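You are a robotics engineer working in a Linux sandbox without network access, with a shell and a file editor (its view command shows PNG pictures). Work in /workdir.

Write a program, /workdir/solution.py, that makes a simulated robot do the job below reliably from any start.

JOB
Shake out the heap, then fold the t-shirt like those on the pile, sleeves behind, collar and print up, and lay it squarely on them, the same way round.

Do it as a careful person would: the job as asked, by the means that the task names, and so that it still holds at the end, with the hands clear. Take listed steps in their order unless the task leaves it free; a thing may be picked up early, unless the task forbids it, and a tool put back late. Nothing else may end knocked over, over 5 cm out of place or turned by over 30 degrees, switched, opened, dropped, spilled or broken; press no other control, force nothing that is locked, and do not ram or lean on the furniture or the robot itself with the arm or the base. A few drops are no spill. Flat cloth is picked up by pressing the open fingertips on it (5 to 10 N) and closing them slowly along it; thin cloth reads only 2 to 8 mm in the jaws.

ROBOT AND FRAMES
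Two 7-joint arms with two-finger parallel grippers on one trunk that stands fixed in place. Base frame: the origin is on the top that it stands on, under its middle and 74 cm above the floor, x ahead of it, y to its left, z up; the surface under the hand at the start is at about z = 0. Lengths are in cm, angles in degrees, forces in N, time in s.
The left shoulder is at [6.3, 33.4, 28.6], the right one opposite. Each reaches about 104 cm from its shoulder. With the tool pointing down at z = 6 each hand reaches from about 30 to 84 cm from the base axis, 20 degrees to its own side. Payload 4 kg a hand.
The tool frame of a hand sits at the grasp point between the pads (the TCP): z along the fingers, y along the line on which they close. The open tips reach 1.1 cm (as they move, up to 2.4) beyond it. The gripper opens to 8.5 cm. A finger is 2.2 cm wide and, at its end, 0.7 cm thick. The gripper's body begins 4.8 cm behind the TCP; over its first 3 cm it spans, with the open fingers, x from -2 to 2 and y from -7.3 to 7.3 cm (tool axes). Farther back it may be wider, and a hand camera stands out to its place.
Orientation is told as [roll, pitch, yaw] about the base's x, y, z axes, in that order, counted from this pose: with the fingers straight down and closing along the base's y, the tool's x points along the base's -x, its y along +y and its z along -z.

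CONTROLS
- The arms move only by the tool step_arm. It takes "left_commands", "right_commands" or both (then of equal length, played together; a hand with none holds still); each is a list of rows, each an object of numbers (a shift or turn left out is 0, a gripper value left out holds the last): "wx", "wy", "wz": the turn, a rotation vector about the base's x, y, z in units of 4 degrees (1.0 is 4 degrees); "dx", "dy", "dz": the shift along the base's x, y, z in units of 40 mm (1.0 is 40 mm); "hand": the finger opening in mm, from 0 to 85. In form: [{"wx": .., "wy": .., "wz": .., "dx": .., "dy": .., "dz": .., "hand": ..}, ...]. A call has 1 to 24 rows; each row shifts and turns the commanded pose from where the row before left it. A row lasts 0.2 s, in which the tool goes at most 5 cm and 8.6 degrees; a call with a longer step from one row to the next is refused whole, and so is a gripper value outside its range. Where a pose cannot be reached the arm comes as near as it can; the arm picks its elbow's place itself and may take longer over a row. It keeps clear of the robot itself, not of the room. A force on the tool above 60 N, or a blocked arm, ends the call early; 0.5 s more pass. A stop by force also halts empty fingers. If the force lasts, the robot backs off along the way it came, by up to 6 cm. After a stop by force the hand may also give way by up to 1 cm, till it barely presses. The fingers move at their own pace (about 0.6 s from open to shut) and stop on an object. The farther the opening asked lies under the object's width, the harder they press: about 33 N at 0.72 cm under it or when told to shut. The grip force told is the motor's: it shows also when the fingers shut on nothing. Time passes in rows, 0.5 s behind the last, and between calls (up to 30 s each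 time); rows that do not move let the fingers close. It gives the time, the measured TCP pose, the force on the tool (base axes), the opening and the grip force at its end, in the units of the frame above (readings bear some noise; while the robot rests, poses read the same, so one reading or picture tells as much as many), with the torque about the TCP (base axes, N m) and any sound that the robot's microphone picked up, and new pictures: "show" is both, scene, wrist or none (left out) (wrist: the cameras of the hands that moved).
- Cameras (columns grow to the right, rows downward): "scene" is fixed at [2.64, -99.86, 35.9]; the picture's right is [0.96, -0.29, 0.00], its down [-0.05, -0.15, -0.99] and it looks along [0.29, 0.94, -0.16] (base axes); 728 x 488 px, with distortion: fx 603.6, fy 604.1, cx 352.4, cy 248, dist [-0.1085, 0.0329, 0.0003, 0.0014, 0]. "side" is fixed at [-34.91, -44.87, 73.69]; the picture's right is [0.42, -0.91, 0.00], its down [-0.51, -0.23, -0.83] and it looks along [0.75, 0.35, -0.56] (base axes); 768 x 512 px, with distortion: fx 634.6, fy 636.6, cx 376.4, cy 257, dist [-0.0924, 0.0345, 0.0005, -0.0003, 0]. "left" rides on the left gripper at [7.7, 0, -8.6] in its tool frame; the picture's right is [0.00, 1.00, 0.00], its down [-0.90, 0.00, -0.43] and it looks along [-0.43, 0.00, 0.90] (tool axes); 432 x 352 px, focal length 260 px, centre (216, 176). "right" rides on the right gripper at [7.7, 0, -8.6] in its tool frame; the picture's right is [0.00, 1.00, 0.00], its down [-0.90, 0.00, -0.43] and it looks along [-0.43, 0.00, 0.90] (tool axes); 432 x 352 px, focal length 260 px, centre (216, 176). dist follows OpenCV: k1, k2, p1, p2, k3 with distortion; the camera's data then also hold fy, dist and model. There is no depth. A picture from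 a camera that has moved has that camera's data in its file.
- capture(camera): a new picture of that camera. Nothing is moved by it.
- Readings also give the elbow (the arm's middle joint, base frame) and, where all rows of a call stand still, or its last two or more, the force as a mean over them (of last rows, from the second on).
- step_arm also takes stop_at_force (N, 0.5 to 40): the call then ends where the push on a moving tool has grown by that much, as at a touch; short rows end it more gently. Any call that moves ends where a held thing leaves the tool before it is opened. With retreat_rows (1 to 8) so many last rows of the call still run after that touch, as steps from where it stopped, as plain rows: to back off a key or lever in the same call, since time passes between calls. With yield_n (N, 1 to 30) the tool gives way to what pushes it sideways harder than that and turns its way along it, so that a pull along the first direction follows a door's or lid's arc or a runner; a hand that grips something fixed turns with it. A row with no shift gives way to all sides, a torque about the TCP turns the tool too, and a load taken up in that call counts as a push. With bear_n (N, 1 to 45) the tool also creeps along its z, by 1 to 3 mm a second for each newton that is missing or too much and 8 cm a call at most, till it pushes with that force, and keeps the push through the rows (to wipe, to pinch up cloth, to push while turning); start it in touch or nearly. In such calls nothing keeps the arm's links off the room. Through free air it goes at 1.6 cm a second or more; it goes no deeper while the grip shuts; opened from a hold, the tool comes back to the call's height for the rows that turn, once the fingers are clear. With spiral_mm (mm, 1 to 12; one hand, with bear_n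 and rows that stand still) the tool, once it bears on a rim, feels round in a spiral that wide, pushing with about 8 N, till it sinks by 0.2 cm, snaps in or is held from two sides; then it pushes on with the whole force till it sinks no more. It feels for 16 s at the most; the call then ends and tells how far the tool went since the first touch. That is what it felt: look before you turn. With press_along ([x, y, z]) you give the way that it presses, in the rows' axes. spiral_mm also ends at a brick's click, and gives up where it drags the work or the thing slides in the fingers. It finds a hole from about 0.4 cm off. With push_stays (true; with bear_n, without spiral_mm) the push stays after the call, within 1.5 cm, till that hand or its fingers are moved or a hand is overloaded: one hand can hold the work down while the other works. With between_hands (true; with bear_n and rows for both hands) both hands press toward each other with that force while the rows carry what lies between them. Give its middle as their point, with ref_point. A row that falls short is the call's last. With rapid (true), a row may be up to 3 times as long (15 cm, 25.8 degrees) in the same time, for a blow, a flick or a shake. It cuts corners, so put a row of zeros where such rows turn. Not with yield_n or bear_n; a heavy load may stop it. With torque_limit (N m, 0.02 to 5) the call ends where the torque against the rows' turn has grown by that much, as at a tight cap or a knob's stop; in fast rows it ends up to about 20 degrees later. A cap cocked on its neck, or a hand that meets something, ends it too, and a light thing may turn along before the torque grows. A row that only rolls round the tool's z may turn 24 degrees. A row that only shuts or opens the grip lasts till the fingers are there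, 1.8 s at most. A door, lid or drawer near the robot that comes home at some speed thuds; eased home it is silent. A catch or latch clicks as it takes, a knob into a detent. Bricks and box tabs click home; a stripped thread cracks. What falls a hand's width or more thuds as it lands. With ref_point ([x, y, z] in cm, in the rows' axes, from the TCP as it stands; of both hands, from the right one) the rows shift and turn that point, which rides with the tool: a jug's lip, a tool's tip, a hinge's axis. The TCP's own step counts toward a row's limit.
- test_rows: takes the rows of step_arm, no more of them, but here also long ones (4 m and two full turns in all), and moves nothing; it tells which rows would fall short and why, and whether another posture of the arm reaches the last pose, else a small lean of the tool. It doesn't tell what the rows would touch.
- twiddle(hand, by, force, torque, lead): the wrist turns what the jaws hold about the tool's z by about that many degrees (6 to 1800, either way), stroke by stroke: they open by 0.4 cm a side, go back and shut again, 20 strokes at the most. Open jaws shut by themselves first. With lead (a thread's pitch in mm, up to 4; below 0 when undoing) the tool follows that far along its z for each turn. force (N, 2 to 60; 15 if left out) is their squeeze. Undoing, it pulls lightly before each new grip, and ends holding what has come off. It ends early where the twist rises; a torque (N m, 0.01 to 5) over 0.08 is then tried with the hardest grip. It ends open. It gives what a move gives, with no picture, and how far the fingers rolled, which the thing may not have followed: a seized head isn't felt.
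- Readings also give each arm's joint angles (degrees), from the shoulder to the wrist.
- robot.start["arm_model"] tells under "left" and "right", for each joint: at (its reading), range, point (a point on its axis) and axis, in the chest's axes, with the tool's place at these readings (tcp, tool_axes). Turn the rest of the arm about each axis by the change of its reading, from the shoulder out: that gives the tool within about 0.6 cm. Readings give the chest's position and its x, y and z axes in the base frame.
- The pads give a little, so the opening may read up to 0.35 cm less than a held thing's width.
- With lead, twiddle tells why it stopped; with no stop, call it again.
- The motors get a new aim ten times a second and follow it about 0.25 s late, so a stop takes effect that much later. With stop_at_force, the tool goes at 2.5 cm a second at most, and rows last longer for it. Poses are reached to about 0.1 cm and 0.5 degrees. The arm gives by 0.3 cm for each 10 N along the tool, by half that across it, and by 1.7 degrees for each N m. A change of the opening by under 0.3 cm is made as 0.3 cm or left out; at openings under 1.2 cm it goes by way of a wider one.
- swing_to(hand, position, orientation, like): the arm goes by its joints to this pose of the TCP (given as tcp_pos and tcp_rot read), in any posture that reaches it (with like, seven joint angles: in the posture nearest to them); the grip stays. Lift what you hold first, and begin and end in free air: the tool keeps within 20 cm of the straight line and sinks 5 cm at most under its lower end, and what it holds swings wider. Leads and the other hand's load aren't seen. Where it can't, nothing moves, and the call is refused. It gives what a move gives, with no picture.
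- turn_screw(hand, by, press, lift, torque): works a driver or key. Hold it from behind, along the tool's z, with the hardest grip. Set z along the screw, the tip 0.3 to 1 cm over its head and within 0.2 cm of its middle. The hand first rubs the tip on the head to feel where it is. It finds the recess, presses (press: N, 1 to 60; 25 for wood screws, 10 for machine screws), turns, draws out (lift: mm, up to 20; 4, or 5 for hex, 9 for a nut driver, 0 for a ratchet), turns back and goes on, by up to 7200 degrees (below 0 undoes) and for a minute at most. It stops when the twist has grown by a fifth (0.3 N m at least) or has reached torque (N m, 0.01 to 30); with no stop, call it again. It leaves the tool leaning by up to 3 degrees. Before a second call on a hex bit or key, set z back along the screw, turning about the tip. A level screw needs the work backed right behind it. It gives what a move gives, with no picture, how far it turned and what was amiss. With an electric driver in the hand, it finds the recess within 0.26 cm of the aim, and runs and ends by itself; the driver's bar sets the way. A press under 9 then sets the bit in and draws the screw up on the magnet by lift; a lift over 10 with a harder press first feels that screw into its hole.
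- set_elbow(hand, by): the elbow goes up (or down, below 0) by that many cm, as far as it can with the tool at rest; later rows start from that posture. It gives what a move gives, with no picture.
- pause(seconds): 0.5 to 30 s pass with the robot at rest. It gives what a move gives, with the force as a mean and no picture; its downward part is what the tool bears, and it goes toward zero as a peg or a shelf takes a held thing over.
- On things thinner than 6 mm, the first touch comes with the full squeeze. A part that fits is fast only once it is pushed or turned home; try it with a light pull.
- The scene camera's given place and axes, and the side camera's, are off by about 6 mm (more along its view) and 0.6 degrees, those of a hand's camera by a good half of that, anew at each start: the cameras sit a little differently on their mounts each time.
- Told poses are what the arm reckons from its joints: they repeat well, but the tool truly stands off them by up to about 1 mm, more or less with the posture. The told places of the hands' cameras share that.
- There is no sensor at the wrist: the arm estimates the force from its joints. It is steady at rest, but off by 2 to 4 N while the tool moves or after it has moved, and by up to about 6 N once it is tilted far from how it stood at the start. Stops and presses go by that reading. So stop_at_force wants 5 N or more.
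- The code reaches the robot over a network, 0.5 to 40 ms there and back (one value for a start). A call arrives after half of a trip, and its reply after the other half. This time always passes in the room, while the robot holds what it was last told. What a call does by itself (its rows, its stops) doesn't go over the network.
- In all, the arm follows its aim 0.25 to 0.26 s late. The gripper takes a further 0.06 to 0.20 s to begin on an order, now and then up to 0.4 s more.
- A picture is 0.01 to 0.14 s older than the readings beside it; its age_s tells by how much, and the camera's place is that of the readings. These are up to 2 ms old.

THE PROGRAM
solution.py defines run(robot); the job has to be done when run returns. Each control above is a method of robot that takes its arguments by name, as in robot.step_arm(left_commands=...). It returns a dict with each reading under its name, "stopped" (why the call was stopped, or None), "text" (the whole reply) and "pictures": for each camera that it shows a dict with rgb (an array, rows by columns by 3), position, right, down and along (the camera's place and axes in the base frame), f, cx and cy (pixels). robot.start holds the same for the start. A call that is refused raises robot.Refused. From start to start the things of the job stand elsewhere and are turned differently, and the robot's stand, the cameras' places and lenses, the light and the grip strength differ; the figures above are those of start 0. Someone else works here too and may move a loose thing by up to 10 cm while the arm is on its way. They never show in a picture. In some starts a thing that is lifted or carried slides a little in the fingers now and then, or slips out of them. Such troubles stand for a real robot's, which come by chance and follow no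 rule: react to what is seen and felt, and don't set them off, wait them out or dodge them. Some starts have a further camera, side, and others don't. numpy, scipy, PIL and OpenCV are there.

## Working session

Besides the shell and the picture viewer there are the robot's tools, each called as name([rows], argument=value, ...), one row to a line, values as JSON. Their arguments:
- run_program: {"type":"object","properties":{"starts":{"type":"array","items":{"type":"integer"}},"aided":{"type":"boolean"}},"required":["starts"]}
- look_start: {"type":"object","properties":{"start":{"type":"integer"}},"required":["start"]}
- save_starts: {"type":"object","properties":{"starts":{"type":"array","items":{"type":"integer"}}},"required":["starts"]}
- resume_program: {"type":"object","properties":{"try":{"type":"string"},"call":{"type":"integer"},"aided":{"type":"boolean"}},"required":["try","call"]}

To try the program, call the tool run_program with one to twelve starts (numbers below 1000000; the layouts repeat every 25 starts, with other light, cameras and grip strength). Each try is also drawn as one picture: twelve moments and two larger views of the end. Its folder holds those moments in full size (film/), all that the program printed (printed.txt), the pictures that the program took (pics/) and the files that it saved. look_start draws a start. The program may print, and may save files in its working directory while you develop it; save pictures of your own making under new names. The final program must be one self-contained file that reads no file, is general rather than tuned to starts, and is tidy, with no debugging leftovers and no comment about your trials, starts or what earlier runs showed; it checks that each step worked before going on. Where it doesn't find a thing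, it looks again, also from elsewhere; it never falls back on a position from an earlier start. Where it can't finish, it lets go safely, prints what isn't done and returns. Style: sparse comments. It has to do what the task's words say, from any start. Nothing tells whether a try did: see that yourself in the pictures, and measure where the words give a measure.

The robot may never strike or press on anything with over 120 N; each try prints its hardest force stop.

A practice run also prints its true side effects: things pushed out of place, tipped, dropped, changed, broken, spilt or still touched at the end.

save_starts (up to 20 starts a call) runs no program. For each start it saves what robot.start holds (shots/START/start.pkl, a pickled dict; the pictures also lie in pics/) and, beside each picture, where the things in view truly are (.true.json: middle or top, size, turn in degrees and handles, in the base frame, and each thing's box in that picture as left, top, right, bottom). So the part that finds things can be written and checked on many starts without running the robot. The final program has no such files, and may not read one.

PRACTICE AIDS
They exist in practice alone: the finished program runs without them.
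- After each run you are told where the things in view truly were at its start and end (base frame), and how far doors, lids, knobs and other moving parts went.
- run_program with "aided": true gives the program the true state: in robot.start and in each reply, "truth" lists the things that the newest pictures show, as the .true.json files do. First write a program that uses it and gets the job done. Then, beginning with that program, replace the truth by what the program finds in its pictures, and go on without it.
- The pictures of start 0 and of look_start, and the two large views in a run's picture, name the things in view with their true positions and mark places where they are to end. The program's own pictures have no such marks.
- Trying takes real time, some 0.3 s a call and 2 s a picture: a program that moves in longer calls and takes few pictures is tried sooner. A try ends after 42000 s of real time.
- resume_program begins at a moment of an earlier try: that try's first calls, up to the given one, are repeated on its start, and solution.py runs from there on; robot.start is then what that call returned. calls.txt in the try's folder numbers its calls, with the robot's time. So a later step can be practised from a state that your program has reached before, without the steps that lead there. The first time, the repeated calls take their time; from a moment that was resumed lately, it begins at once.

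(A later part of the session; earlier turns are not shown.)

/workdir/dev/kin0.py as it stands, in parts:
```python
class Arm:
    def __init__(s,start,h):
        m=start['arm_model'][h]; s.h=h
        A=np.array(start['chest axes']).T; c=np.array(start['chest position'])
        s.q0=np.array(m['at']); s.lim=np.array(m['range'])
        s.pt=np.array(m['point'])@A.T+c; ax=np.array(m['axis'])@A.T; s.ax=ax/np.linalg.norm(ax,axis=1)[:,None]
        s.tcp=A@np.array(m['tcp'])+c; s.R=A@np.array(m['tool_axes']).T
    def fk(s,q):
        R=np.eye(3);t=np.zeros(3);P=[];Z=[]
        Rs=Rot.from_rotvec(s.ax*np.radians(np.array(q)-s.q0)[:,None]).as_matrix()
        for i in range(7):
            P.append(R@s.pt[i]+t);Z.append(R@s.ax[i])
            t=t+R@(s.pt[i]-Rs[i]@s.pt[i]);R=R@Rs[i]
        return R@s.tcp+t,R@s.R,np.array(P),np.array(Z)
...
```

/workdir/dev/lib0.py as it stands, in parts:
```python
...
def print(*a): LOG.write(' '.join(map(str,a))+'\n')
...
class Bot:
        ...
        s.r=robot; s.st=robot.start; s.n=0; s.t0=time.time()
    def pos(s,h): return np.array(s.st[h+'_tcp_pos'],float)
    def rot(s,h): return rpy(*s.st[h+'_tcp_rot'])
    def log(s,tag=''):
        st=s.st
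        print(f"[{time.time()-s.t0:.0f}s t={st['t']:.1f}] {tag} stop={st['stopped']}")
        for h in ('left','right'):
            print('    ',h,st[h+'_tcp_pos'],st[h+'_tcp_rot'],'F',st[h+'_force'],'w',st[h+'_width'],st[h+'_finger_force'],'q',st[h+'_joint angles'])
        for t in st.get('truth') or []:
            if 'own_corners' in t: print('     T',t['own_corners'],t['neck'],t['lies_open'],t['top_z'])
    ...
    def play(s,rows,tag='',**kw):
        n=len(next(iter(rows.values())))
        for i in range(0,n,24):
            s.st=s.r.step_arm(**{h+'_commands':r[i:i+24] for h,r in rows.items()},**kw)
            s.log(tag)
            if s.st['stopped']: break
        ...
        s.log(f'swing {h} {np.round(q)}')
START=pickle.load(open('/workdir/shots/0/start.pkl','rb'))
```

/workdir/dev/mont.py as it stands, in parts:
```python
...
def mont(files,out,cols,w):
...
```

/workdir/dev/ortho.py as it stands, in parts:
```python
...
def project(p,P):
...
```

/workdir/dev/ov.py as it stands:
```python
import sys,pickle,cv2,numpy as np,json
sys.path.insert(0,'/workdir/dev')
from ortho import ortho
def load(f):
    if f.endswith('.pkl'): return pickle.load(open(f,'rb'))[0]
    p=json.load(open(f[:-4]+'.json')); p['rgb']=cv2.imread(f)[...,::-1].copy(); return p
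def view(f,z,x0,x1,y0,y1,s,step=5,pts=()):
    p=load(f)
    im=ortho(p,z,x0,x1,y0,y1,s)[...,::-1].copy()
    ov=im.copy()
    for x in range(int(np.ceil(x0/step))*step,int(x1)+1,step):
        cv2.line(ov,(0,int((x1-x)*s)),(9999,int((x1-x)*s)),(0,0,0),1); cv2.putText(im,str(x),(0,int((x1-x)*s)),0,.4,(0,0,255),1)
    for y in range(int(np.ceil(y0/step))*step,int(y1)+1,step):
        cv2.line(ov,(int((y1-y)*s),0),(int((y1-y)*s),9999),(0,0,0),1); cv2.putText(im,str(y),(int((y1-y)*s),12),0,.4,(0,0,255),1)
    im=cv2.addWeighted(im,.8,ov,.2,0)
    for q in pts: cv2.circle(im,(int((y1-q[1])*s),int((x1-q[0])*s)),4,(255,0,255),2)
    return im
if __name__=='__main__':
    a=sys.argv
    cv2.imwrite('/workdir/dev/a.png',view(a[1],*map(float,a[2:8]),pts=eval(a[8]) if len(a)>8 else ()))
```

View /workdir/dev/a.png

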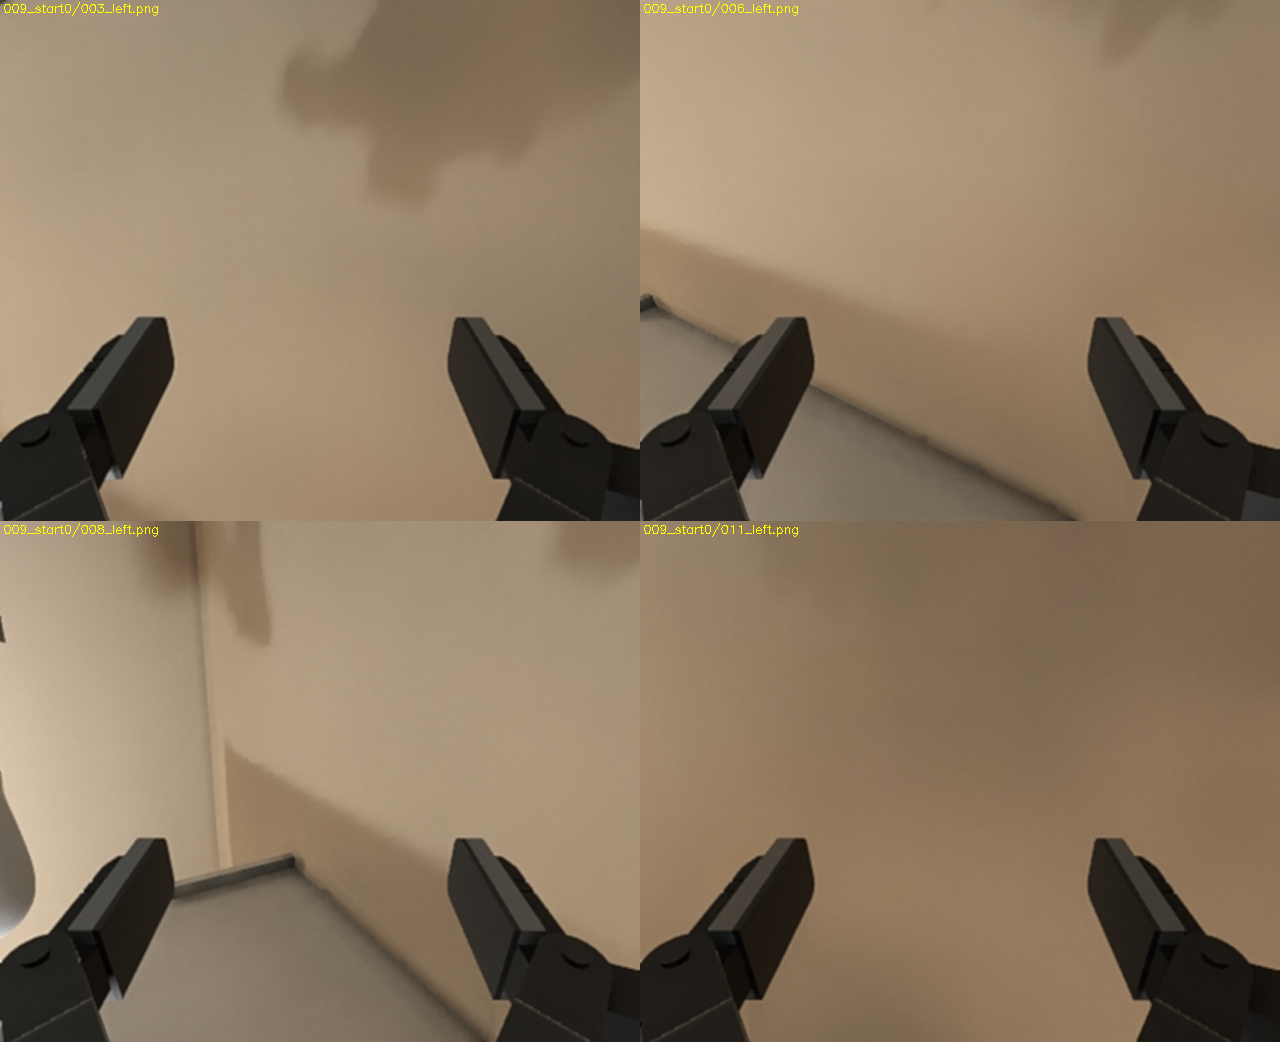

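```bash
cd /workdir; cat > dev/tablefit.py <<'E'
import numpy as np,cv2,pickle,sys,time
from ortho import project
from scipy import ndimage as ni
def warmth(pic):
    f=cv2.GaussianBlur(pic['rgb'].astype('f4'),(0,0),1.0)+6
    w=np.log(f[...,0]/f[...,2])
    teal=np.log(f[...,1]/f[...,0])>0.22
    bad=teal|(f.max(-1)<45)
    return np.where(bad,np.nan,w).astype('f4')
def sample(pic,img,P):
    u,v=project(pic,P)
    return cv2.remap(img,u.astype('f4'),v.astype('f4'),cv2.INTER_LINEAR,borderMode=cv2.BORDER_CONSTANT,borderValue=np.nan)
def fit(pics):
    W=[warmth(p) for p in pics]
    g=np.arange(-130,130.1,1.)
    X,Y=np.meshgrid(g,g,indexing='ij');P=np.stack([X,Y,0*X],-1)
    O=[sample(p,w,P) for p,w in zip(pics,W)]
    def profiles(th):
        c,s=np.cos(th),np.sin(th)
        u=(c*X-s*Y+130).astype('f4');v=(s*X+c*Y+130).astype('f4')
        out=np.zeros((4,len(g)))
        for o in O:
            r=cv2.remap(o,v,u,cv2.INTER_LINEAR,borderMode=cv2.BORDER_CONSTANT,borderValue=np.nan)
            for k in range(2):
                a=r if k==0 else r.T
                d=np.nan_to_num(np.clip(a[3:]-a[:-3],-.2,.2)).sum(1)
                d=np.r_[0,d,0,0]
                out[k]+=d;out[k+2]-=d
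        return out
    best=None
    for th in np.radians(np.arange(-70,70.1,1)):
        pr=profiles(th)
        sc=0;res=[]
        for k,size in ((0,80),(1,120)):
            t=ni.maximum_filter1d(pr[k+2],3)
            tot=pr[k][size:]+t[:-size]
            hi=g[size:]+.5
            tot=np.where((hi>20)&(hi<size-2),tot,-1e9)
            i=tot.argmax();sc+=tot[i];res.append(hi[i])
        if best is None or sc>best[0]: best=sc,np.degrees(th),res
    return best
if __name__=='__main__':
    out={}
    for i in list(range(27))+[50]:
        s=pickle.load(open(f'/workdir/shots/{i}/start.pkl','rb'));t=time.time()
        r=fit(list(s['pictures'].values()));r2=fit([p for c,p in s['pictures'].items() if c!='side'])
        print(i,np.round([r[0],r[1],*r[2]]),np.round([r2[0],r2[1],*r2[2]]),round(time.time()-t,1));out[i]=r
    pickle.dump(out,open('/workdir/dev/tables.pkl','wb'))
E
cd dev; python3 tablefit.py
```

```text
0 [86.  1. 74. 38.] [69.  1. 74. 34.] 1.1
1 [90. 44. 50. 34.] [65. 44. 50. 32.] 1.1
2 [ 80. -45.  48.  66.] [ 48. -45.  50.  66.] 1.1
3 [ 89. -45.  54.  60.] [ 51. -45.  54.  60.] 1.2
4 [87. 45. 54. 30.] [60. 45. 54. 28.] 1.0
5 [61.  0. 74. 40.] [40.  0. 74. 40.] 1.1
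6 [90.  0. 74. 38.] [43.  0. 74. 36.] 1.1
7 [111.  45.  54.  30.] [76. 45. 54. 30.] 1.1
8 [ 71. -46.  52.  70.] [ 40. -47.  52.  70.] 1.1
9 [ 87. -46.  54.  70.] [ 40. -46.  54.  70.] 1.1
10 [77. 45. 50. 32.] [55. 45. 50. 30.] 1.1
11 [87. -1. 74. 40.] [54.  0. 74. 40.] 1.1
12 [ 69. -45.  54.  68.] [ 39. -45.  54.  70.] 1.1
13 [87. 45. 54. 30.] [59. 43. 56. 26.] 1.1
14 [82. -1. 74. 42.] [56. -1. 76. 46.] 1.0
15 [96. 44. 50. 24.] [ 49.  44.  50. 116.] 1.0
16 [81. 44. 56. 26.] [58. 43. 56. 26.] 1.1
17 [81. 45. 50. 26.] [68. 46. 48. 26.] 1.1
18 [ 62. -46.  54.  68.] [ 37. -46.  54.  70.] 1.2
19 [ 54. -46.  52.  60.] [ 44. -44.  50.  58.] 1.0
20 [ 58. -45.  54.  58.] [37. 47. 58. 70.] 0.9
21 [ 82. -44.  56.  70.] [ 49. -46.  48.  70.] 1.1
22 [ 72. -45.  54.  58.] [ 53. -46.  58.  60.] 1.1
23 [89.  0. 74. 40.] [53.  1. 74. 38.] 1.0
24 [106. -45.  56.  70.] [ 52. -45.  54.  70.] 0.9
25 [80.  0. 74. 38.] [58.  1. 74. 36.] 0.9
26 [91. 45. 48. 34.] [63. 45. 50. 32.] 1.0
50 [94.  0. 74. 38.] [69.  0. 74. 40.] 1.1
```

```bash
cd /workdir; python3 - <<'E'
import sys;sys.path.insert(0,'dev')
from ov import *
a=view('runs/007_start25/pics/019_left.png',0.5,18,62,-32,22,14,pts=[[51.5, 3.6, 0.2], [51.5, -24.6, 0.2], [28.5, -25.4, 0.8], [28.9, 14.7, 0.5],[38.6, -7.3]])
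b=view('runs/007_start50/pics/019_left.png',0.5,18,62,-32,22,14,pts=[[32.7, 4.9, 0.2], [26.9, -22.6, 1.0]])
c=view('runs/004_start0/pics/003_right.png',4.5,-6,38,-75,-40,14,pts=[[15.7,-56.9]])
cv2.imwrite('dev/a.png',np.hstack([a,b,c]))
E
```

```text
(no output)
```

View /workdir/dev/a.png

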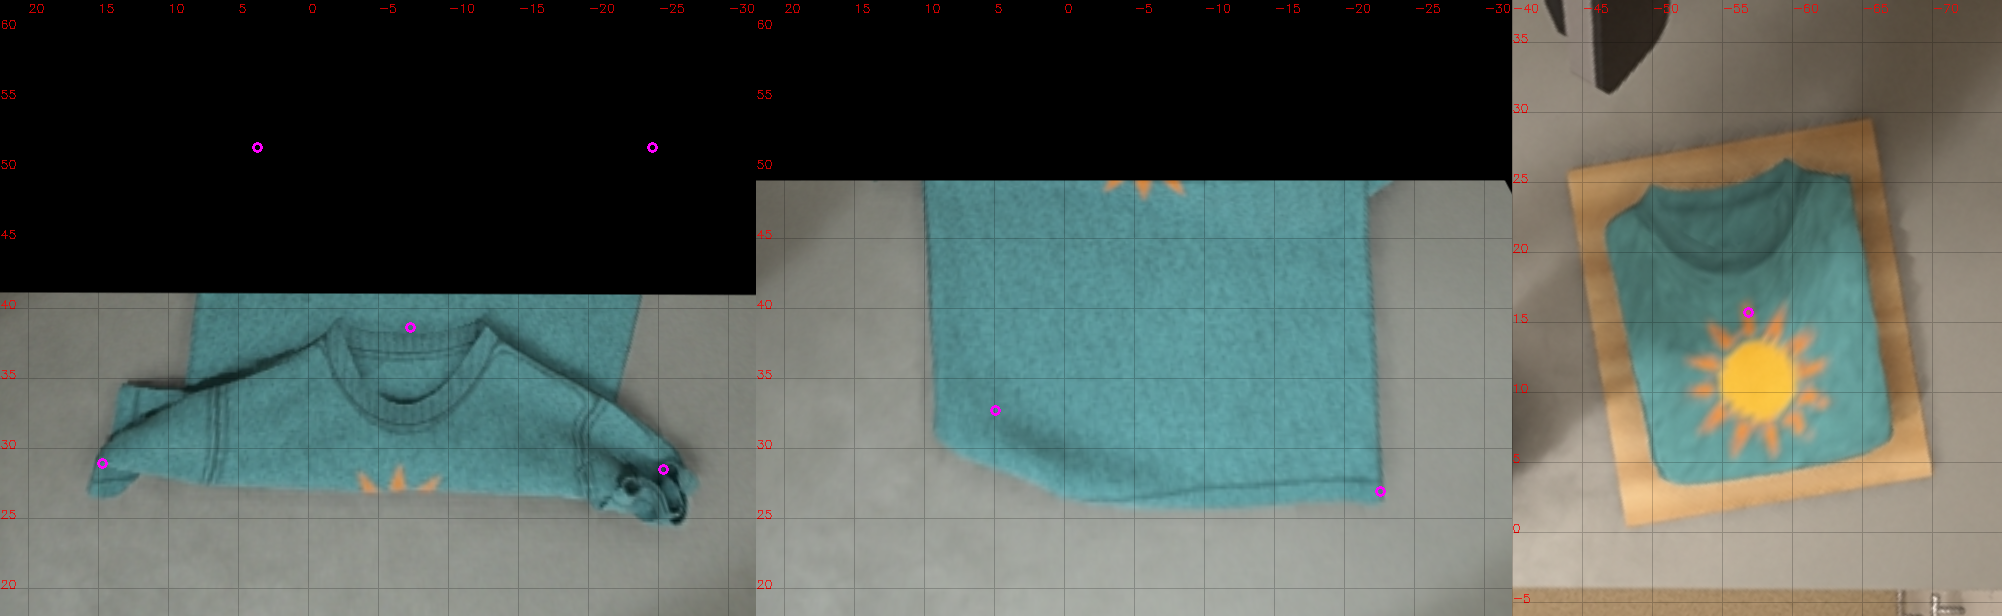

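```bash
cd /workdir; python3 - <<'E'
import sys;sys.path.insert(0,'dev')
from ov import *
from ortho import project
ims=[]
for f in ('shots/6/pics/000_side.png','shots/11/pics/000_scene.png','shots/9/pics/000_side.png'):
    p=load(f);s=7
    X,Z=np.meshgrid(np.arange(-45,25,1/s),np.arange(110,-5,-1/s))
    u,v=project(p,np.stack([X,0*X,Z],-1))
    im=cv2.remap(p['rgb'],u.astype('f4'),v.astype('f4'),1)[...,::-1].copy()
    for x in range(-40,25,10): cv2.line(im,((x+45)*s,0),((x+45)*s,999),(0,0,255),1);cv2.putText(im,str(x),((x+45)*s,12),0,.4,(0,255,255))
    for z in range(0,110,10): cv2.line(im,(0,(110-z)*s),(999,(110-z)*s),(0,0,255),1);cv2.putText(im,str(z),(0,(110-z)*s),0,.4,(0,255,255))
    ims.append(im)
p=load('shots/0/pics/000_scene.png');s=20
X,Z=np.meshgrid(np.arange(28,54,1/s),np.arange(72,31.75,-1/s))
p=load('shots/11/pics/000_scene.png')
p=load('runs/006_start0/pics/000_scene.png')
u,v=project(p,np.stack([X,0*X-1.02,Z],-1)*[1,1,1]+[4.35,0,0])
im=cv2.remap(p['rgb'],u.astype('f4'),v.astype('f4'),1)[...,::-1].copy()
for x in range(-10,11,5): cv2.line(im,(int((x+13.6)*s),0),(int((x+13.6)*s),999),(0,0,255),1)
for z in range(0,35,5): cv2.line(im,(0,int((34.8-z)*s)),(999,int((34.8-z)*s)),(0,0,255),1)
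ims.append(im[:ims[0].shape[0]])
cv2.imwrite('dev/a.png',np.hstack(ims))
E
```

```text
(no output)
```

View /workdir/dev/a.png

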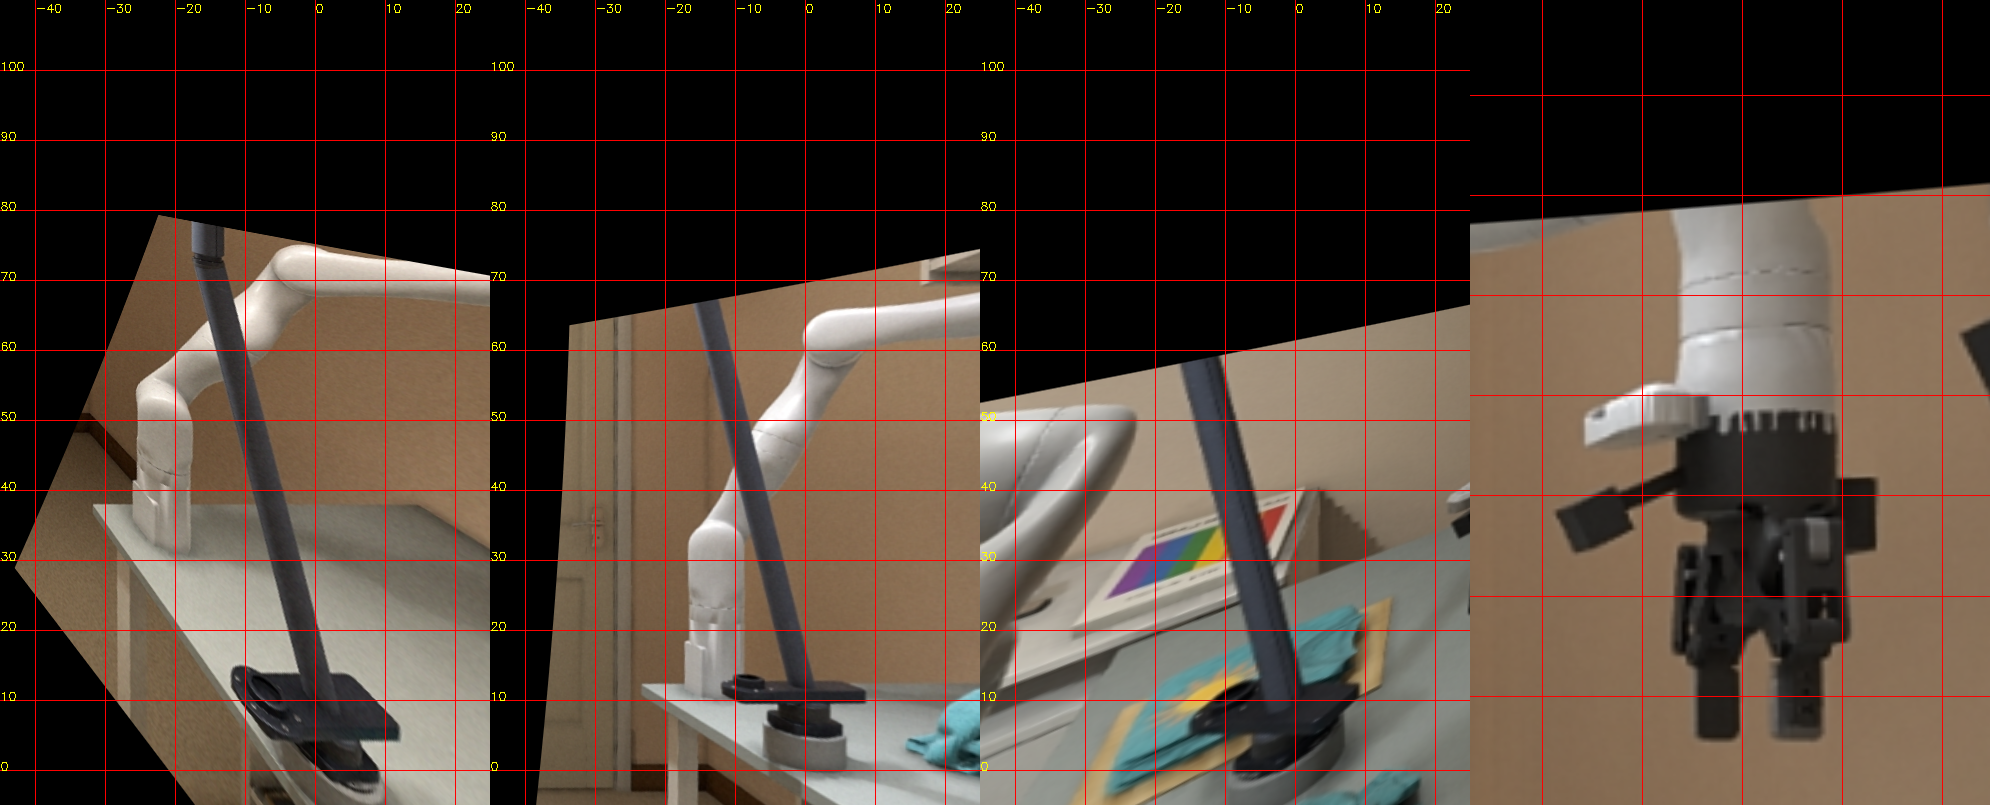

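```bash
cd /workdir; mkdir -p src; cat > src/a_core.py <<'E'
"""Shake out a t-shirt, fold it and lay it on the pile. Lengths in cm, angles in degrees, base frame."""
import itertools

import cv2
import numpy as np
from scipy import ndimage
from scipy.spatial.transform import Rotation

HANDS = ("left", "right")
OTHER = {"left": "right", "right": "left"}
UP = np.array([0.0, 0.0, 1.0])
DOWN_POSE = np.diag([-1.0, 1.0, -1.0])
CAMERA_AT = np.array([7.7, 0.0, -8.6])
CAMERA_TILT = 25.5
CEILING = 78.5  # underside of the wall cupboard, less a margin
TABLE_SIZE = (80.0, 120.0)


class Trouble(Exception):
    """A step did not work; look again and choose anew."""


# ---------------------------------------------------------------- geometry

def unit(v):
    v = np.asarray(v, float)
    return v / max(np.linalg.norm(v), 1e-9)


def heading(angle):
    return np.array([np.cos(np.radians(angle)), np.sin(np.radians(angle))])


def bearing(v):
    return float(np.degrees(np.arctan2(v[1], v[0])))


def wrap(angle):
    return (angle + 180.0) % 360.0 - 180.0


def across(v):
    return np.array([-v[1], v[0]])


def at(xy, z):
    return np.array([xy[0], xy[1], z], float)


def about(axis, angle):
    """Rotation matrices about axis 1 (y) or 2 (z) for an array of angles in radians."""
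    i, j = ((2, 0), (0, 1))[axis - 1]
    m = np.zeros(np.shape(angle) + (3, 3))
    m[..., axis, axis] = 1
    m[..., i, i] = m[..., j, j] = np.cos(angle)
    m[..., j, i] = np.sin(angle)
    m[..., i, j] = -m[..., j, i]
    return m


def pose(xy, z, yaw, lean=(0.0, 0.0)):
    """A hand pose: the TCP, the bearing of the camera's side, and how far the hand leans toward x and y."""
    return np.array([xy[0], xy[1], z, yaw, lean[0], lean[1]], float)


def tool_axes(poses):
    poses = np.atleast_2d(poses)
    tip = np.stack([-poses[:, 5], poses[:, 4], 0 * poses[:, 4]], 1)
    return (Rotation.from_rotvec(tip, degrees=True).as_matrix()
            @ about(2, np.radians(poses[:, 3])) @ np.diag([1.0, -1.0, -1.0]))


def poses_of(points, axes):
    back = -axes[:, :, 2]
    slope = np.hypot(back[:, 0], back[:, 1])
    lean = back[:, :2] * (np.degrees(np.arctan2(slope, back[:, 2])) / np.maximum(slope, 1e-9))[:, None]
    upright = Rotation.from_rotvec(np.c_[lean[:, 1], -lean[:, 0], 0 * slope], degrees=True).as_matrix() @ axes
    yaw = np.degrees(np.unwrap(np.arctan2(upright[:, 1, 0], upright[:, 0, 0])))
    return np.c_[points, yaw, lean]


def in_rows(ways, step=4.8, turn=8.2):
    """Cuts ways (hand -> equally many poses) into equally many steps, each short enough for a row."""
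    ways = {h: np.asarray(w, float) for h, w in ways.items()}
    cost = 1e-6
    for way in ways.values():
        d = np.diff(way, axis=0)
        spin = np.linalg.norm(d[:, 3:], axis=1)
        cost = np.maximum(cost, np.maximum(np.linalg.norm(d[:, :3], axis=1) / step, spin / turn))
    knots = np.r_[0, np.cumsum(cost)]
    t = np.linspace(0, knots[-1], int(np.ceil(knots[-1])) + 1)
    return {h: np.stack([np.interp(t, knots, c) for c in w.T], 1) for h, w in ways.items()}


def from_segment(points, a, b):
    a, b = np.asarray(a, float), np.asarray(b, float)
    t = np.clip((points - a) @ (b - a) / ((b - a) @ (b - a)), 0, 1)
    return np.linalg.norm(points - a - t[..., None] * (b - a), axis=-1)


class Frame:
    """A place and a bearing on the table; u runs along the bearing, v to its left."""

    def __init__(self, centre, angle):
        self.centre, self.angle = np.array(centre[:2], float), float(angle)
        self.u, self.v = heading(angle), heading(angle + 90)

    def world(self, uv):
        return self.centre + np.asarray(uv, float) @ np.array([self.u, self.v])

    def local(self, xy):
        return (np.asarray(xy, float)[..., :2] - self.centre) @ np.array([self.u, self.v]).T


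class Table(Frame):
    """u points at the wall; the origin is the far left corner."""

    def from_wall(self, points):
        return -self.local(points)[..., 0]

    def inside(self, points):
        uv = self.local(points)
        return np.minimum(-uv, uv + TABLE_SIZE).min(-1)


# ---------------------------------------------------------------- the arms

class Arm:
    """Elbow-up kinematics of one arm and a model of its bulk as balls."""

    HAND = np.array([[0, 0, -31, 5], [0, 0, -25, 4.6], [0, 0, -19, 4.2], [0, 0, -14, 4.2], [0, 0, -9, 4.2],
                     [7.7, 0, -9, 2.2], [5.5, 2.6, -14, 2.6], [5.5, -2.6, -14, 2.6], [-5, 0, -9, 2.2],
                     [0, 4.6, -6, 2.4], [0, -4.6, -6, 2.4], [0, 1.5, -1, 1.6], [0, -1.5, -1, 1.6]], float)
    UPPER, FORE = np.array([0.3, 0.55, 0.8, 1.0]), np.array([0.25, 0.5, 0.75])
    RADII = np.r_[5.5, 5.5, 6, 6.5, 5.5, 5, 4.6, HAND[:, 3]]
    LIMITS = np.array([[-170, -120, 5, -170, -114, -168], [170, 120, 143.5, 170, 114, 168]], float)

    def __init__(self, start, hand):
        model = start["arm_model"][hand]
        points = np.array(model["point"]) + start["chest position"]
        self.shoulder = at(points[0], points[1][2])
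        self.upper = np.linalg.norm(points[3] - points[1])
        self.fore = np.linalg.norm(points[5] - points[3])
        self.tool = np.linalg.norm(np.array(model["tcp"]) - model["point"][5])

    def joints(self, poses):
        """Swing, shoulder, elbow and the three wrist angles, with the axes of the tool."""
        poses = np.atleast_2d(poses)
        axes = tool_axes(poses)
        v = poses[:, :3] - self.tool * axes[:, :, 2] - self.shoulder
        swing = np.arctan2(v[:, 1], v[:, 0])
        bend = ((v ** 2).sum(1) - self.upper ** 2 - self.fore ** 2) / (2 * self.upper * self.fore)
        elbow = np.arccos(np.clip(bend, -1, 1))
        lift = (np.arctan2(np.hypot(v[:, 0], v[:, 1]), v[:, 2])
                - np.arctan2(self.fore * np.sin(elbow), self.upper + self.fore * np.cos(elbow)))
        m = np.swapaxes(about(2, swing) @ about(1, lift + elbow), 1, 2) @ axes * [-1, -1, 1]
        s = np.where(m[:, 0, 2] < 0, -1, 1)
        wrist = (np.arctan2(s * m[:, 1, 2], s * m[:, 0, 2]), s * np.arccos(np.clip(m[:, 2, 2], -1, 1)),
                 np.arctan2(s * m[:, 2, 1], -s * m[:, 2, 0]))
        return np.degrees(np.stack([swing, lift, elbow, *wrist], 1)), axes

    def poses(self, q):
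        q = np.radians(q)
        upper = about(2, q[:, 0]) @ about(1, q[:, 1])
        fore = upper @ about(1, q[:, 2])
        axes = fore @ about(2, q[:, 3]) @ about(1, q[:, 4]) @ about(2, q[:, 5]) * [-1, -1, 1]
        tcp = self.shoulder + self.upper * upper[:, :, 2] + self.fore * fore[:, :, 2] + self.tool * axes[:, :, 2]
        return poses_of(tcp, axes)

    def body(self, poses):
        """The balls' centres and the joints' slack, counted so that it compares with a clearance in cm."""
        poses = np.atleast_2d(poses)
        q, axes = self.joints(poses)
        r = np.radians(q)
        elbow = self.shoulder + self.upper * (about(2, r[:, 0]) @ about(1, r[:, 1]))[:, :, 2]
        hand = poses[:, None, :3] + np.einsum("nij,kj->nki", axes, self.HAND[:, :3])
        upper = self.shoulder + self.UPPER[:, None] * (elbow - self.shoulder)[:, None]
        fore = elbow[:, None] + self.FORE[:, None] * (hand[:, 0] - elbow)[:, None]
        slack = np.minimum(q - self.LIMITS[0], self.LIMITS[1] - q).min(1) * 0.6
        stretch = self.upper + self.fore - 1.0 - np.linalg.norm(hand[:, 0] - self.shoulder, axis=1)
        return np.concatenate([upper, fore, hand], 1), np.minimum(slack, stretch), q


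class Room:
    """Knows how much room the arms have."""

    FIXED = [((0, 0, 11), (-15.5, 0, 72), 2.0), ((-15.5, 0, 72), (-15.5, 0, 110), 3.0),
             ((-8, 0, 10.5), (5, 0, 10.5), 3.0), ((0, 0, 0), (0, 0, 4), 4.8)]
    GAP = 2.5

    def __init__(self, start, table):
        self.arms = {h: Arm(start, h) for h in HANDS}
        self.table = table
        self.pile = None

    def alone(self, hand, poses):
        """The room to spare at each pose, without regard to the other arm; also the balls and joints."""
        balls, spare, q = self.arms[hand].body(poses)
        radii = Arm.RADII
        gaps = [self.table.from_wall(balls) - radii - self.GAP, 3 * (CEILING - balls[..., 2] - radii)]
        gaps += [from_segment(balls, a, b) - r - radii - self.GAP for a, b, r in self.FIXED]
        for h, arm in self.arms.items():
            gap = from_segment(balls, at(arm.shoulder, 0), arm.shoulder) - 6.0 - radii - self.GAP
            gaps.append(np.where(np.arange(len(radii)) < (8 if h == hand else 0), 99, gap))
        low = 3 * (balls[..., 2] - radii - 0.5)
        gaps.append(np.where(radii > 2, low, 99))
        beyond = self.table.local(balls)[..., 1] + TABLE_SIZE[1] - radii
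        gaps.append(beyond + 5)
        return np.minimum(spare, np.min(gaps, axis=(0, 2))), balls, q

    def apart(self, a, b):
        gap = np.linalg.norm(a[:, :, None] - b[:, None], axis=-1) - Arm.RADII[:, None] - Arm.RADII
        return gap.min((1, 2)) - self.GAP

    def spare(self, ways, moving=True):
        """The least room along ways (hand -> poses, or one pose for a hand at rest)."""
        least, balls = 99.0, []
        for hand, way in ways.items():
            room, b, q = self.alone(hand, way)
            balls.append(b)
            if len(room) > 1 or not moving:
                least = min(least, room.min())
            if moving and len(q) > 1 and np.abs(np.diff(q, axis=0)).max() > 45:
                return -50.0
        return min(least, self.apart(*balls).min()) if len(balls) == 2 else least
E
cat > src/b_motion.py <<'E'


class Rig:
    """Moves the arms and keeps their newest readings."""

    def __init__(self, robot, room):
        self.robot, self.room, self.state = robot, room, robot.start
        self.random = np.random.default_rng(0)

    def now(self, hand):
        axes = Rotation.from_euler("xyz", self.state[hand + "_tcp_rot"], degrees=True).as_matrix() @ DOWN_POSE
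        return poses_of(np.array([self.state[hand + "_tcp_pos"]]), axes[None])[0]

    def width(self, hand):
        return self.state[hand + "_width"]

    def picture(self, camera):
        return self.robot.capture(camera=camera)["pictures"][camera]

    def play(self, rows, **options):
        count = len(next(iter(rows.values())))
        size = int(np.ceil(count / np.ceil(count / 24)))
        for i in range(0, count, size):
            self.state = self.robot.step_arm(**{h + "_commands": r[i:i + size] for h, r in rows.items()}, **options)
            if self.state["stopped"]:
                return False
        return True

    @staticmethod
    def rows(way, opening=None):
        axes = tool_axes(way)
        turns = Rotation.from_matrix(axes[1:] @ np.swapaxes(axes[:-1], 1, 2)).as_rotvec(degrees=True)
        steps = np.c_[np.diff(way[:, :3], axis=0), turns] / 4
        rows = [dict(zip(("dx", "dy", "dz", "wx", "wy", "wz"), map(float, s))) for s in steps]
        if opening is not None:
            rows[0]["hand"] = opening
        return rows

    def from_here(self, hand, way):
        way = np.atleast_2d(np.array(way, float))
        here = self.now(hand)
        here[3] = way[0, 3] + wrap(here[3] - way[0, 3])
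        return np.vstack([here, way])

    def follow(self, ways, step=4.8, opening=None, **options):
        """Leads the hands along their ways together and checks that they got there."""
        ways = in_rows({h: self.from_here(h, w) for h, w in ways.items()}, step)
        if not self.play({h: self.rows(w, opening) for h, w in ways.items()}, **options):
            raise Trouble(self.state["stopped"])
        for hand, way in ways.items():
            if np.linalg.norm(self.now(hand)[:3] - way[-1, :3]) > 1.5:
                raise Trouble(f"the {hand} hand fell short")

    def route(self, hand, start, goal, other, floor=16.0, tries=150):
        """A free way for one hand while the other rests, or None."""
        arm = self.room.arms[hand]
        ends = [start, goal]
        raised = [p + [0, 0, max(floor - p[2], 0), 0, 0, 0] for p in ends]
        q = arm.joints(np.array(raised))[0]
        need = min(0.0, self.room.spare({hand: start, OTHER[hand]: other}, False) - 0.3)
        found = []
        for attempt in range(tries):
            knots = q
            if attempt:
                share = np.sort(self.random.uniform(0.1, 0.9, 1 + attempt % 2))[:, None]
                spread = np.array([30, 20, 25, 0, 15, 50]) * (0.3 + attempt / tries)
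                via = q[0] + share * (q[1] - q[0]) + self.random.normal(size=(len(share), 6)) * spread
                knots = np.vstack([q[0], np.clip(via, Arm.LIMITS[0] + 3, Arm.LIMITS[1] - 3), q[1]])
            middle = arm.poses(np.vstack([np.linspace(a, b, 16) for a, b in zip(knots, knots[1:])]))
            way = np.vstack([start, middle, goal])
            way[:, 3] = np.unwrap(way[:, 3], period=360)
            if middle[:, 2].min() < min(floor, raised[0][2], raised[1][2]) - 4:
                continue
            way = in_rows({hand: way})[hand]
            room = self.room.spare({hand: way, OTHER[hand]: other})
            if room >= need:
                found.append((min(room, 3.0) - 0.1 * len(way), attempt, way))
                if room > 1.5 or len(found) > 8:
                    break
        return max(found)[2] if found else None

    def travel(self, goals, opening=None):
        """Takes empty hands to their goals, one after the other."""
        for detour in (False, True):
            for order in itertools.permutations(goals):
                legs = [(h, self.rest(h)) for h in HANDS] * detour + [(h, goals[h]) for h in order]
                for legs in (legs, legs[1::-1] + legs[2:])[:1 + detour]:
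                    place, ways = {h: self.now(h) for h in HANDS}, []
                    for hand, goal in legs:
                        ways.append(self.route(hand, place[hand], goal, place[OTHER[hand]]))
                        place[hand] = goal
                        if ways[-1] is None:
                            break
                    else:
                        for (hand, _), way in zip(legs, ways):
                            self.follow({hand: way[1:]}, opening=opening)
                            self.raise_elbow(hand)
                        return
        raise Trouble("no free way for the arms")

    def raise_elbow(self, hand):
        wanted = self.room.arms[hand].body(self.now(hand))[0][0, 3]
        if np.linalg.norm(wanted - self.state[hand + "_elbow"]) > 3.0:
            self.state = self.robot.set_elbow(hand=hand, by=15)

    def rest(self, hand):
        """A pose beside the working place, clear of the wall and of the other arm."""
        base = self.room.arms[hand].shoulder[:2]
        outward = 1 if hand == "left" else -1
        poses = np.array([pose(base + 30 * heading(a * outward), 30, a * outward) for a in range(45, -50, -5)])
        room = self.room.alone(hand, poses)[0]
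        return poses[np.argmax(room >= min(3.0, room.max()))]
E
cat > dev/t.py <<'E'
import pickle,time
exec(open('src/a_core.py').read());exec(open('dev/kin0.py').read().replace('class Arm','class Arm0').replace('Rot.','Rotation.'))
np.set_printoptions(precision=2,suppress=True)
st=pickle.load(open('shots/0/start.pkl','rb'))
rng=np.random.default_rng(0)
for h in HANDS:
    a=Arm(st,h);a0=Arm0(st,h);sg=1 if h=='left' else -1
    for _ in range(3):
        P=pose([rng.uniform(30,50),rng.uniform(-20,20)],10,rng.uniform(-180,180),rng.uniform(-25,25,2))
        q=a.joints(P)[0];print(P,a.poses(q)[0],q)
        q=q[0];p,R,_,_=a0.fk([-sg*q[0],q[1],0,q[2],sg*q[3],q[4],sg*q[5]]);print('   ',poses_of(p[None],R[None]))
E
python3 dev/t.py
```

```text
[  42.74   -9.21   10.   -165.25  -24.17   15.66] [  42.74   -9.21   10.   -165.25  -24.17   15.66] [[-54.61  34.9  110.72  54.86  12.57  58.91]]
    [[  42.62   -9.28   10.   -165.27  -24.17   15.68]]
[48.26  4.27 10.   82.62  2.18 21.75] [48.26  4.27 10.   82.62  2.18 21.75] [[-21.69  37.4  100.32 -33.13  40.93 -79.23]]
    [[48.22  4.12 10.03 82.59  2.19 21.76]]
[ 46.32 -19.89  10.   128.67 -23.32  11.48] [ 46.32 -19.89  10.   128.67 -23.32  11.48] [[-59.03  46.15  83.09  27.15  31.36 151.37]]
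    [[ 46.19 -19.96  10.   128.64 -23.31  11.5 ]]
[ 33.51  14.53  10.    14.93 -10.01  -3.87] [ 33.51  14.53  10.    14.93 -10.01  -3.87] [[ 64.03  39.57  91.37 -11.    41.68  56.86]]
    [[ 33.4   14.58  10.    14.91 -10.03  -3.86]]
[ 30.57 -15.03  10.    61.42   7.36   5.77] [ 30.57 -15.03  10.    61.42   7.36   5.77] [[ 36.46  25.24 120.89  -0.39  43.22 -24.66]]
    [[ 30.48 -14.92  10.    61.4    7.35   5.77]]
[ 37.67  19.89  10.   173.1    9.28   7.52] [ 37.67  19.89  10.   173.1    9.28   7.52] [[  57.23   62.3    42.17    3.71   86.9  -116.44]]
    [[ 37.56  19.94  10.   173.08   9.27   7.52]]
```

```bash
cd /workdir; cat > src/c_vision.py <<'E'


# ---------------------------------------------------------------- pictures

def rays(pic, points):
    d = np.asarray(points, float) - pic["position"]
    depth = d @ pic["along"]
    near = np.maximum(depth, 1e-3)
    return d @ pic["right"] / near, d @ pic["down"] / near, depth


def project(pic, points):
    x, y, depth = rays(pic, points)
    r2 = x * x + y * y
    hidden = (depth < 1) | (r2 > 1.5)
    if "dist" in pic:
        k1, k2, p1, p2, k3 = pic["dist"]
        gain = 1 + k1 * r2 + k2 * r2 ** 2 + k3 * r2 ** 3
        x, y = (x * gain + 2 * p1 * x * y + p2 * (r2 + 2 * x * x),
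                y * gain + p1 * (r2 + 2 * y * y) + 2 * p2 * x * y)
    u, v = pic["cx"] + pic["f"] * x, pic["cy"] + pic.get("fy", pic["f"]) * y
    return np.where(hidden, -9, u).astype("f4"), np.where(hidden, -9, v).astype("f4")


def sample(pic, image, points):
    """The image's values at a grid of points; NaN where they are out of view."""
    u, v = project(pic, points)
    return cv2.remap(image, u, v, cv2.INTER_LINEAR, borderMode=cv2.BORDER_CONSTANT, borderValue=[np.nan] * 4)


def logs(rgb, blur=0.7):
    return np.log(cv2.GaussianBlur(rgb.astype("f4"), (0, 0), blur) + 6)


def tealness(lg):
    return np.minimum(lg[..., 1], lg[..., 2] + 0.12) - lg[..., 0] - 1.5 * np.maximum(lg[..., 2] - lg[..., 1] - 0.15, 0)


def yellowness(lg):
    return (lg[..., 0] + lg[..., 1]) / 2 - lg[..., 2]


def blocked(pic, room, poses, own=None):
    """Where the robot itself is in the picture."""
    height, width = pic["rgb"].shape[:2]
    mask = np.zeros((height, width), "u1")
    rods = list(Room.FIXED) + [(at(a.shoulder, 0), a.shoulder, 5.0) for a in room.arms.values()]
    balls = [(c, r) for a, b, r in rods for c in np.linspace(a, b, int(np.linalg.norm(np.subtract(a, b)) / r) + 2)]
    for hand, p in poses.items():
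        body = list(zip(room.arms[hand].body(p)[0][0], Arm.RADII + 1.0))
        balls += body[:3] if hand == own else body
    for centre, radius in balls:
        depth = rays(pic, centre)[2]
        u, v = project(pic, centre)
        if depth > radius and u != -9:
            reach = np.linalg.norm(centre - pic["position"])
            cv2.circle(mask, (int(u), int(v)), int(pic["f"] * radius * reach / depth ** 2), 1, -1)
    if own:
        y, x = (np.mgrid[:height, :width] - np.array([pic["cy"], pic["cx"]])[:, None, None]) / pic["f"]
        mask |= ((y > 0.09 + np.clip(np.abs(x) - 0.5, 0, 0.2)) & (np.abs(x) > 0.28)) | (y > 0.5)
    return mask > 0


def find_table(pics):
    """Fits the table's outline: it is grey, and the wall and the floor around it are warmer in colour."""
    images = []
    for pic in pics:
        lg = logs(pic["rgb"], 0.9)
        lg[(tealness(lg) > 0.15) | (lg.max(-1) < np.log(40))] = np.nan
        images.append(lg[..., 0] - lg[..., 2] + 0.25 * lg[..., 1])
        images.append(lg[..., 0] - lg[..., 2])

    def steps(angle, wall, side, lengthwise, far):
        frame = Frame((0, 0), angle)
        grid = np.stack(np.meshgrid(wall, side, indexing="ij"), -1)
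        points = np.dstack([frame.world(grid), np.zeros(grid.shape[:2])])
        total = 0
        for pic, image in zip(pics, images[(0 if far else 1)::2]):
            seen = sample(pic, image, points)
            seen = seen if lengthwise else seen.T
            total = total + np.nan_to_num(np.clip(seen[2:] - seen[:-2], -0.15, 0.15))
        return np.pad(total, ((1, 1), (0, 0)))

    grid = np.arange(-130.0, 130.5)
    depth, length = (int(s) for s in TABLE_SIZE)
    best = (-np.inf,)
    for angle in np.arange(-75, 76, 1.5):
        ends = np.cumsum(ndimage.maximum_filter1d(steps(angle, grid, grid, True, False), 1, 0), 1)
        sides = np.cumsum(steps(angle, grid, grid, False, False), 1)
        u, v = np.meshgrid(np.arange(150, 130 + depth), np.arange(135, 125 + length), indexing="ij")
        edges = [ends[u, v] - ends[u, v - length], ends[u - depth, v - length] - ends[u - depth, v],
                 sides[v, u] - sides[v, u - depth], sides[v - length, u - depth] - sides[v - length, u]]
        score = sum(ndimage.uniform_filter(np.sign(e) * np.abs(e) ** 0.8, 3) for e in edges)
        i = np.unravel_index(score.argmax(), score.shape)
        best = max(best, (score[i], angle, grid[u[i]], grid[v[i]]))
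    _, rough, wall, side = best
    offsets = wall + np.arange(-6, 6, 0.4)
    fits = []
    for angle in rough + np.arange(-2.5, 2.6, 0.5):
        score = steps(angle, offsets, side - np.arange(2, length - 2), True, True).sum(1)
        fits.append((score.max(), angle, offsets[score.argmax()]))
    _, angle, wall = max(fits)
    return Table(Frame((0, 0), angle).world([wall, side]), angle)
E
cat > dev/t.py <<'E'
import pickle,time,sys
for f in ('a_core','b_motion','c_vision'): exec(open(f'src/{f}.py').read())
sys.path.insert(0,'dev');from mont import mont
from ortho import ortho
out={};ims=[]
for i in list(range(27))+[50]:
    s=pickle.load(open(f'shots/{i}/start.pkl','rb'));t=time.time()
    T=find_table(list(s['pictures'].values()));T2=find_table([p for c,p in s['pictures'].items() if c!='side'])
    print(i,T.angle,np.round(-T.local([0,0]),1),T2.angle,np.round(-T2.local([0,0]),1),round(time.time()-t,1));out[i]=(T.centre,T.angle)
    if i in (1,2,13,20):
      for c,p in s['pictures'].items():
        im=p['rgb'][...,::-1].copy()
        L=np.vstack([np.linspace(a,b,60) for a,b in (((0,0),(0,-120)),((0,0),(-80,0)),((-80,0),(-80,-120)),((0,-120),(-80,-120)))])
        u,v=project(p,np.c_[T.world(L),np.zeros(len(L))])
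        for a,b in zip(u,v): cv2.circle(im,(int(a),int(b)),1,(0,0,255),-1)
        ims.append(im)
pickle.dump(out,open('dev/tables.pkl','wb'))
mont(ims,'dev/a.png',4,440)
E
python3 dev/t.py
```

```text
0 -0.5 [74.6 39. ] 0.0 [74. 37.] 3.4
1 44.0 [50.4 33. ] 44.5 [49.8 32. ] 3.4
2 -45.0 [49.4 65. ] -45.0 [49.6 65. ] 3.6
3 -46.0 [55.4 60. ] -45.0 [54.4 60. ] 4.4
4 45.0 [54.4 31. ] 45.5 [53.8 28. ] 4.2
5 0.0 [74. 41.] 0.0 [74. 42.] 4.1
6 -0.5 [74.8 37. ] -0.5 [74.6 36. ] 4.3
7 45.0 [54.4 29. ] 44.5 [54.8 28. ] 4.1
8 -45.0 [53.8 70. ] -44.5 [54.2 70. ] 4.3
9 -46.0 [54. 70.] -45.0 [55.2 70. ] 4.2
10 45.0 [50. 32.] 45.0 [50. 31.] 4.3
11 -0.5 [74.4 39. ] 0.5 [73.4 39. ] 4.2
12 -45.5 [54.4 70. ] -45.5 [54.6 70. ] 4.2
13 45.0 [54.6 28. ] 45.0 [54.4 28. ] 4.3
14 0.0 [74.6 42. ] -1.0 [75.4 46. ] 4.2
15 45.0 [49.4 23. ] 45.0 [49.4 23. ] 4.5
16 44.5 [55. 27.] 44.0 [55.6 27. ] 4.3
17 44.5 [50.6 25. ] 45.0 [49.4 25. ] 4.2
18 -45.5 [55. 70.] -45.0 [55.8 70. ] 4.1
19 -45.0 [53.8 59. ] -45.0 [54. 60.] 4.0
20 -45.0 [55.2 60. ] -46.5 [54.2 60. ] 4.0
21 -45.0 [55. 70.] -46.5 [53.2 70. ] 4.2
22 -44.5 [54.4 59. ] -43.0 [55.2 59. ] 4.4
23 -0.5 [74.8 39. ] -0.5 [74.8 37. ] 4.3
24 -45.5 [55.8 70. ] -46.0 [55.4 70. ] 4.2
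25 1.0 [74.2 37. ] 0.0 [74.2 37. ] 3.5
26 45.0 [49. 33.] 45.5 [49. 33.] 3.5
50 -0.5 [74. 38.] 0.0 [74. 39.] 3.3
```

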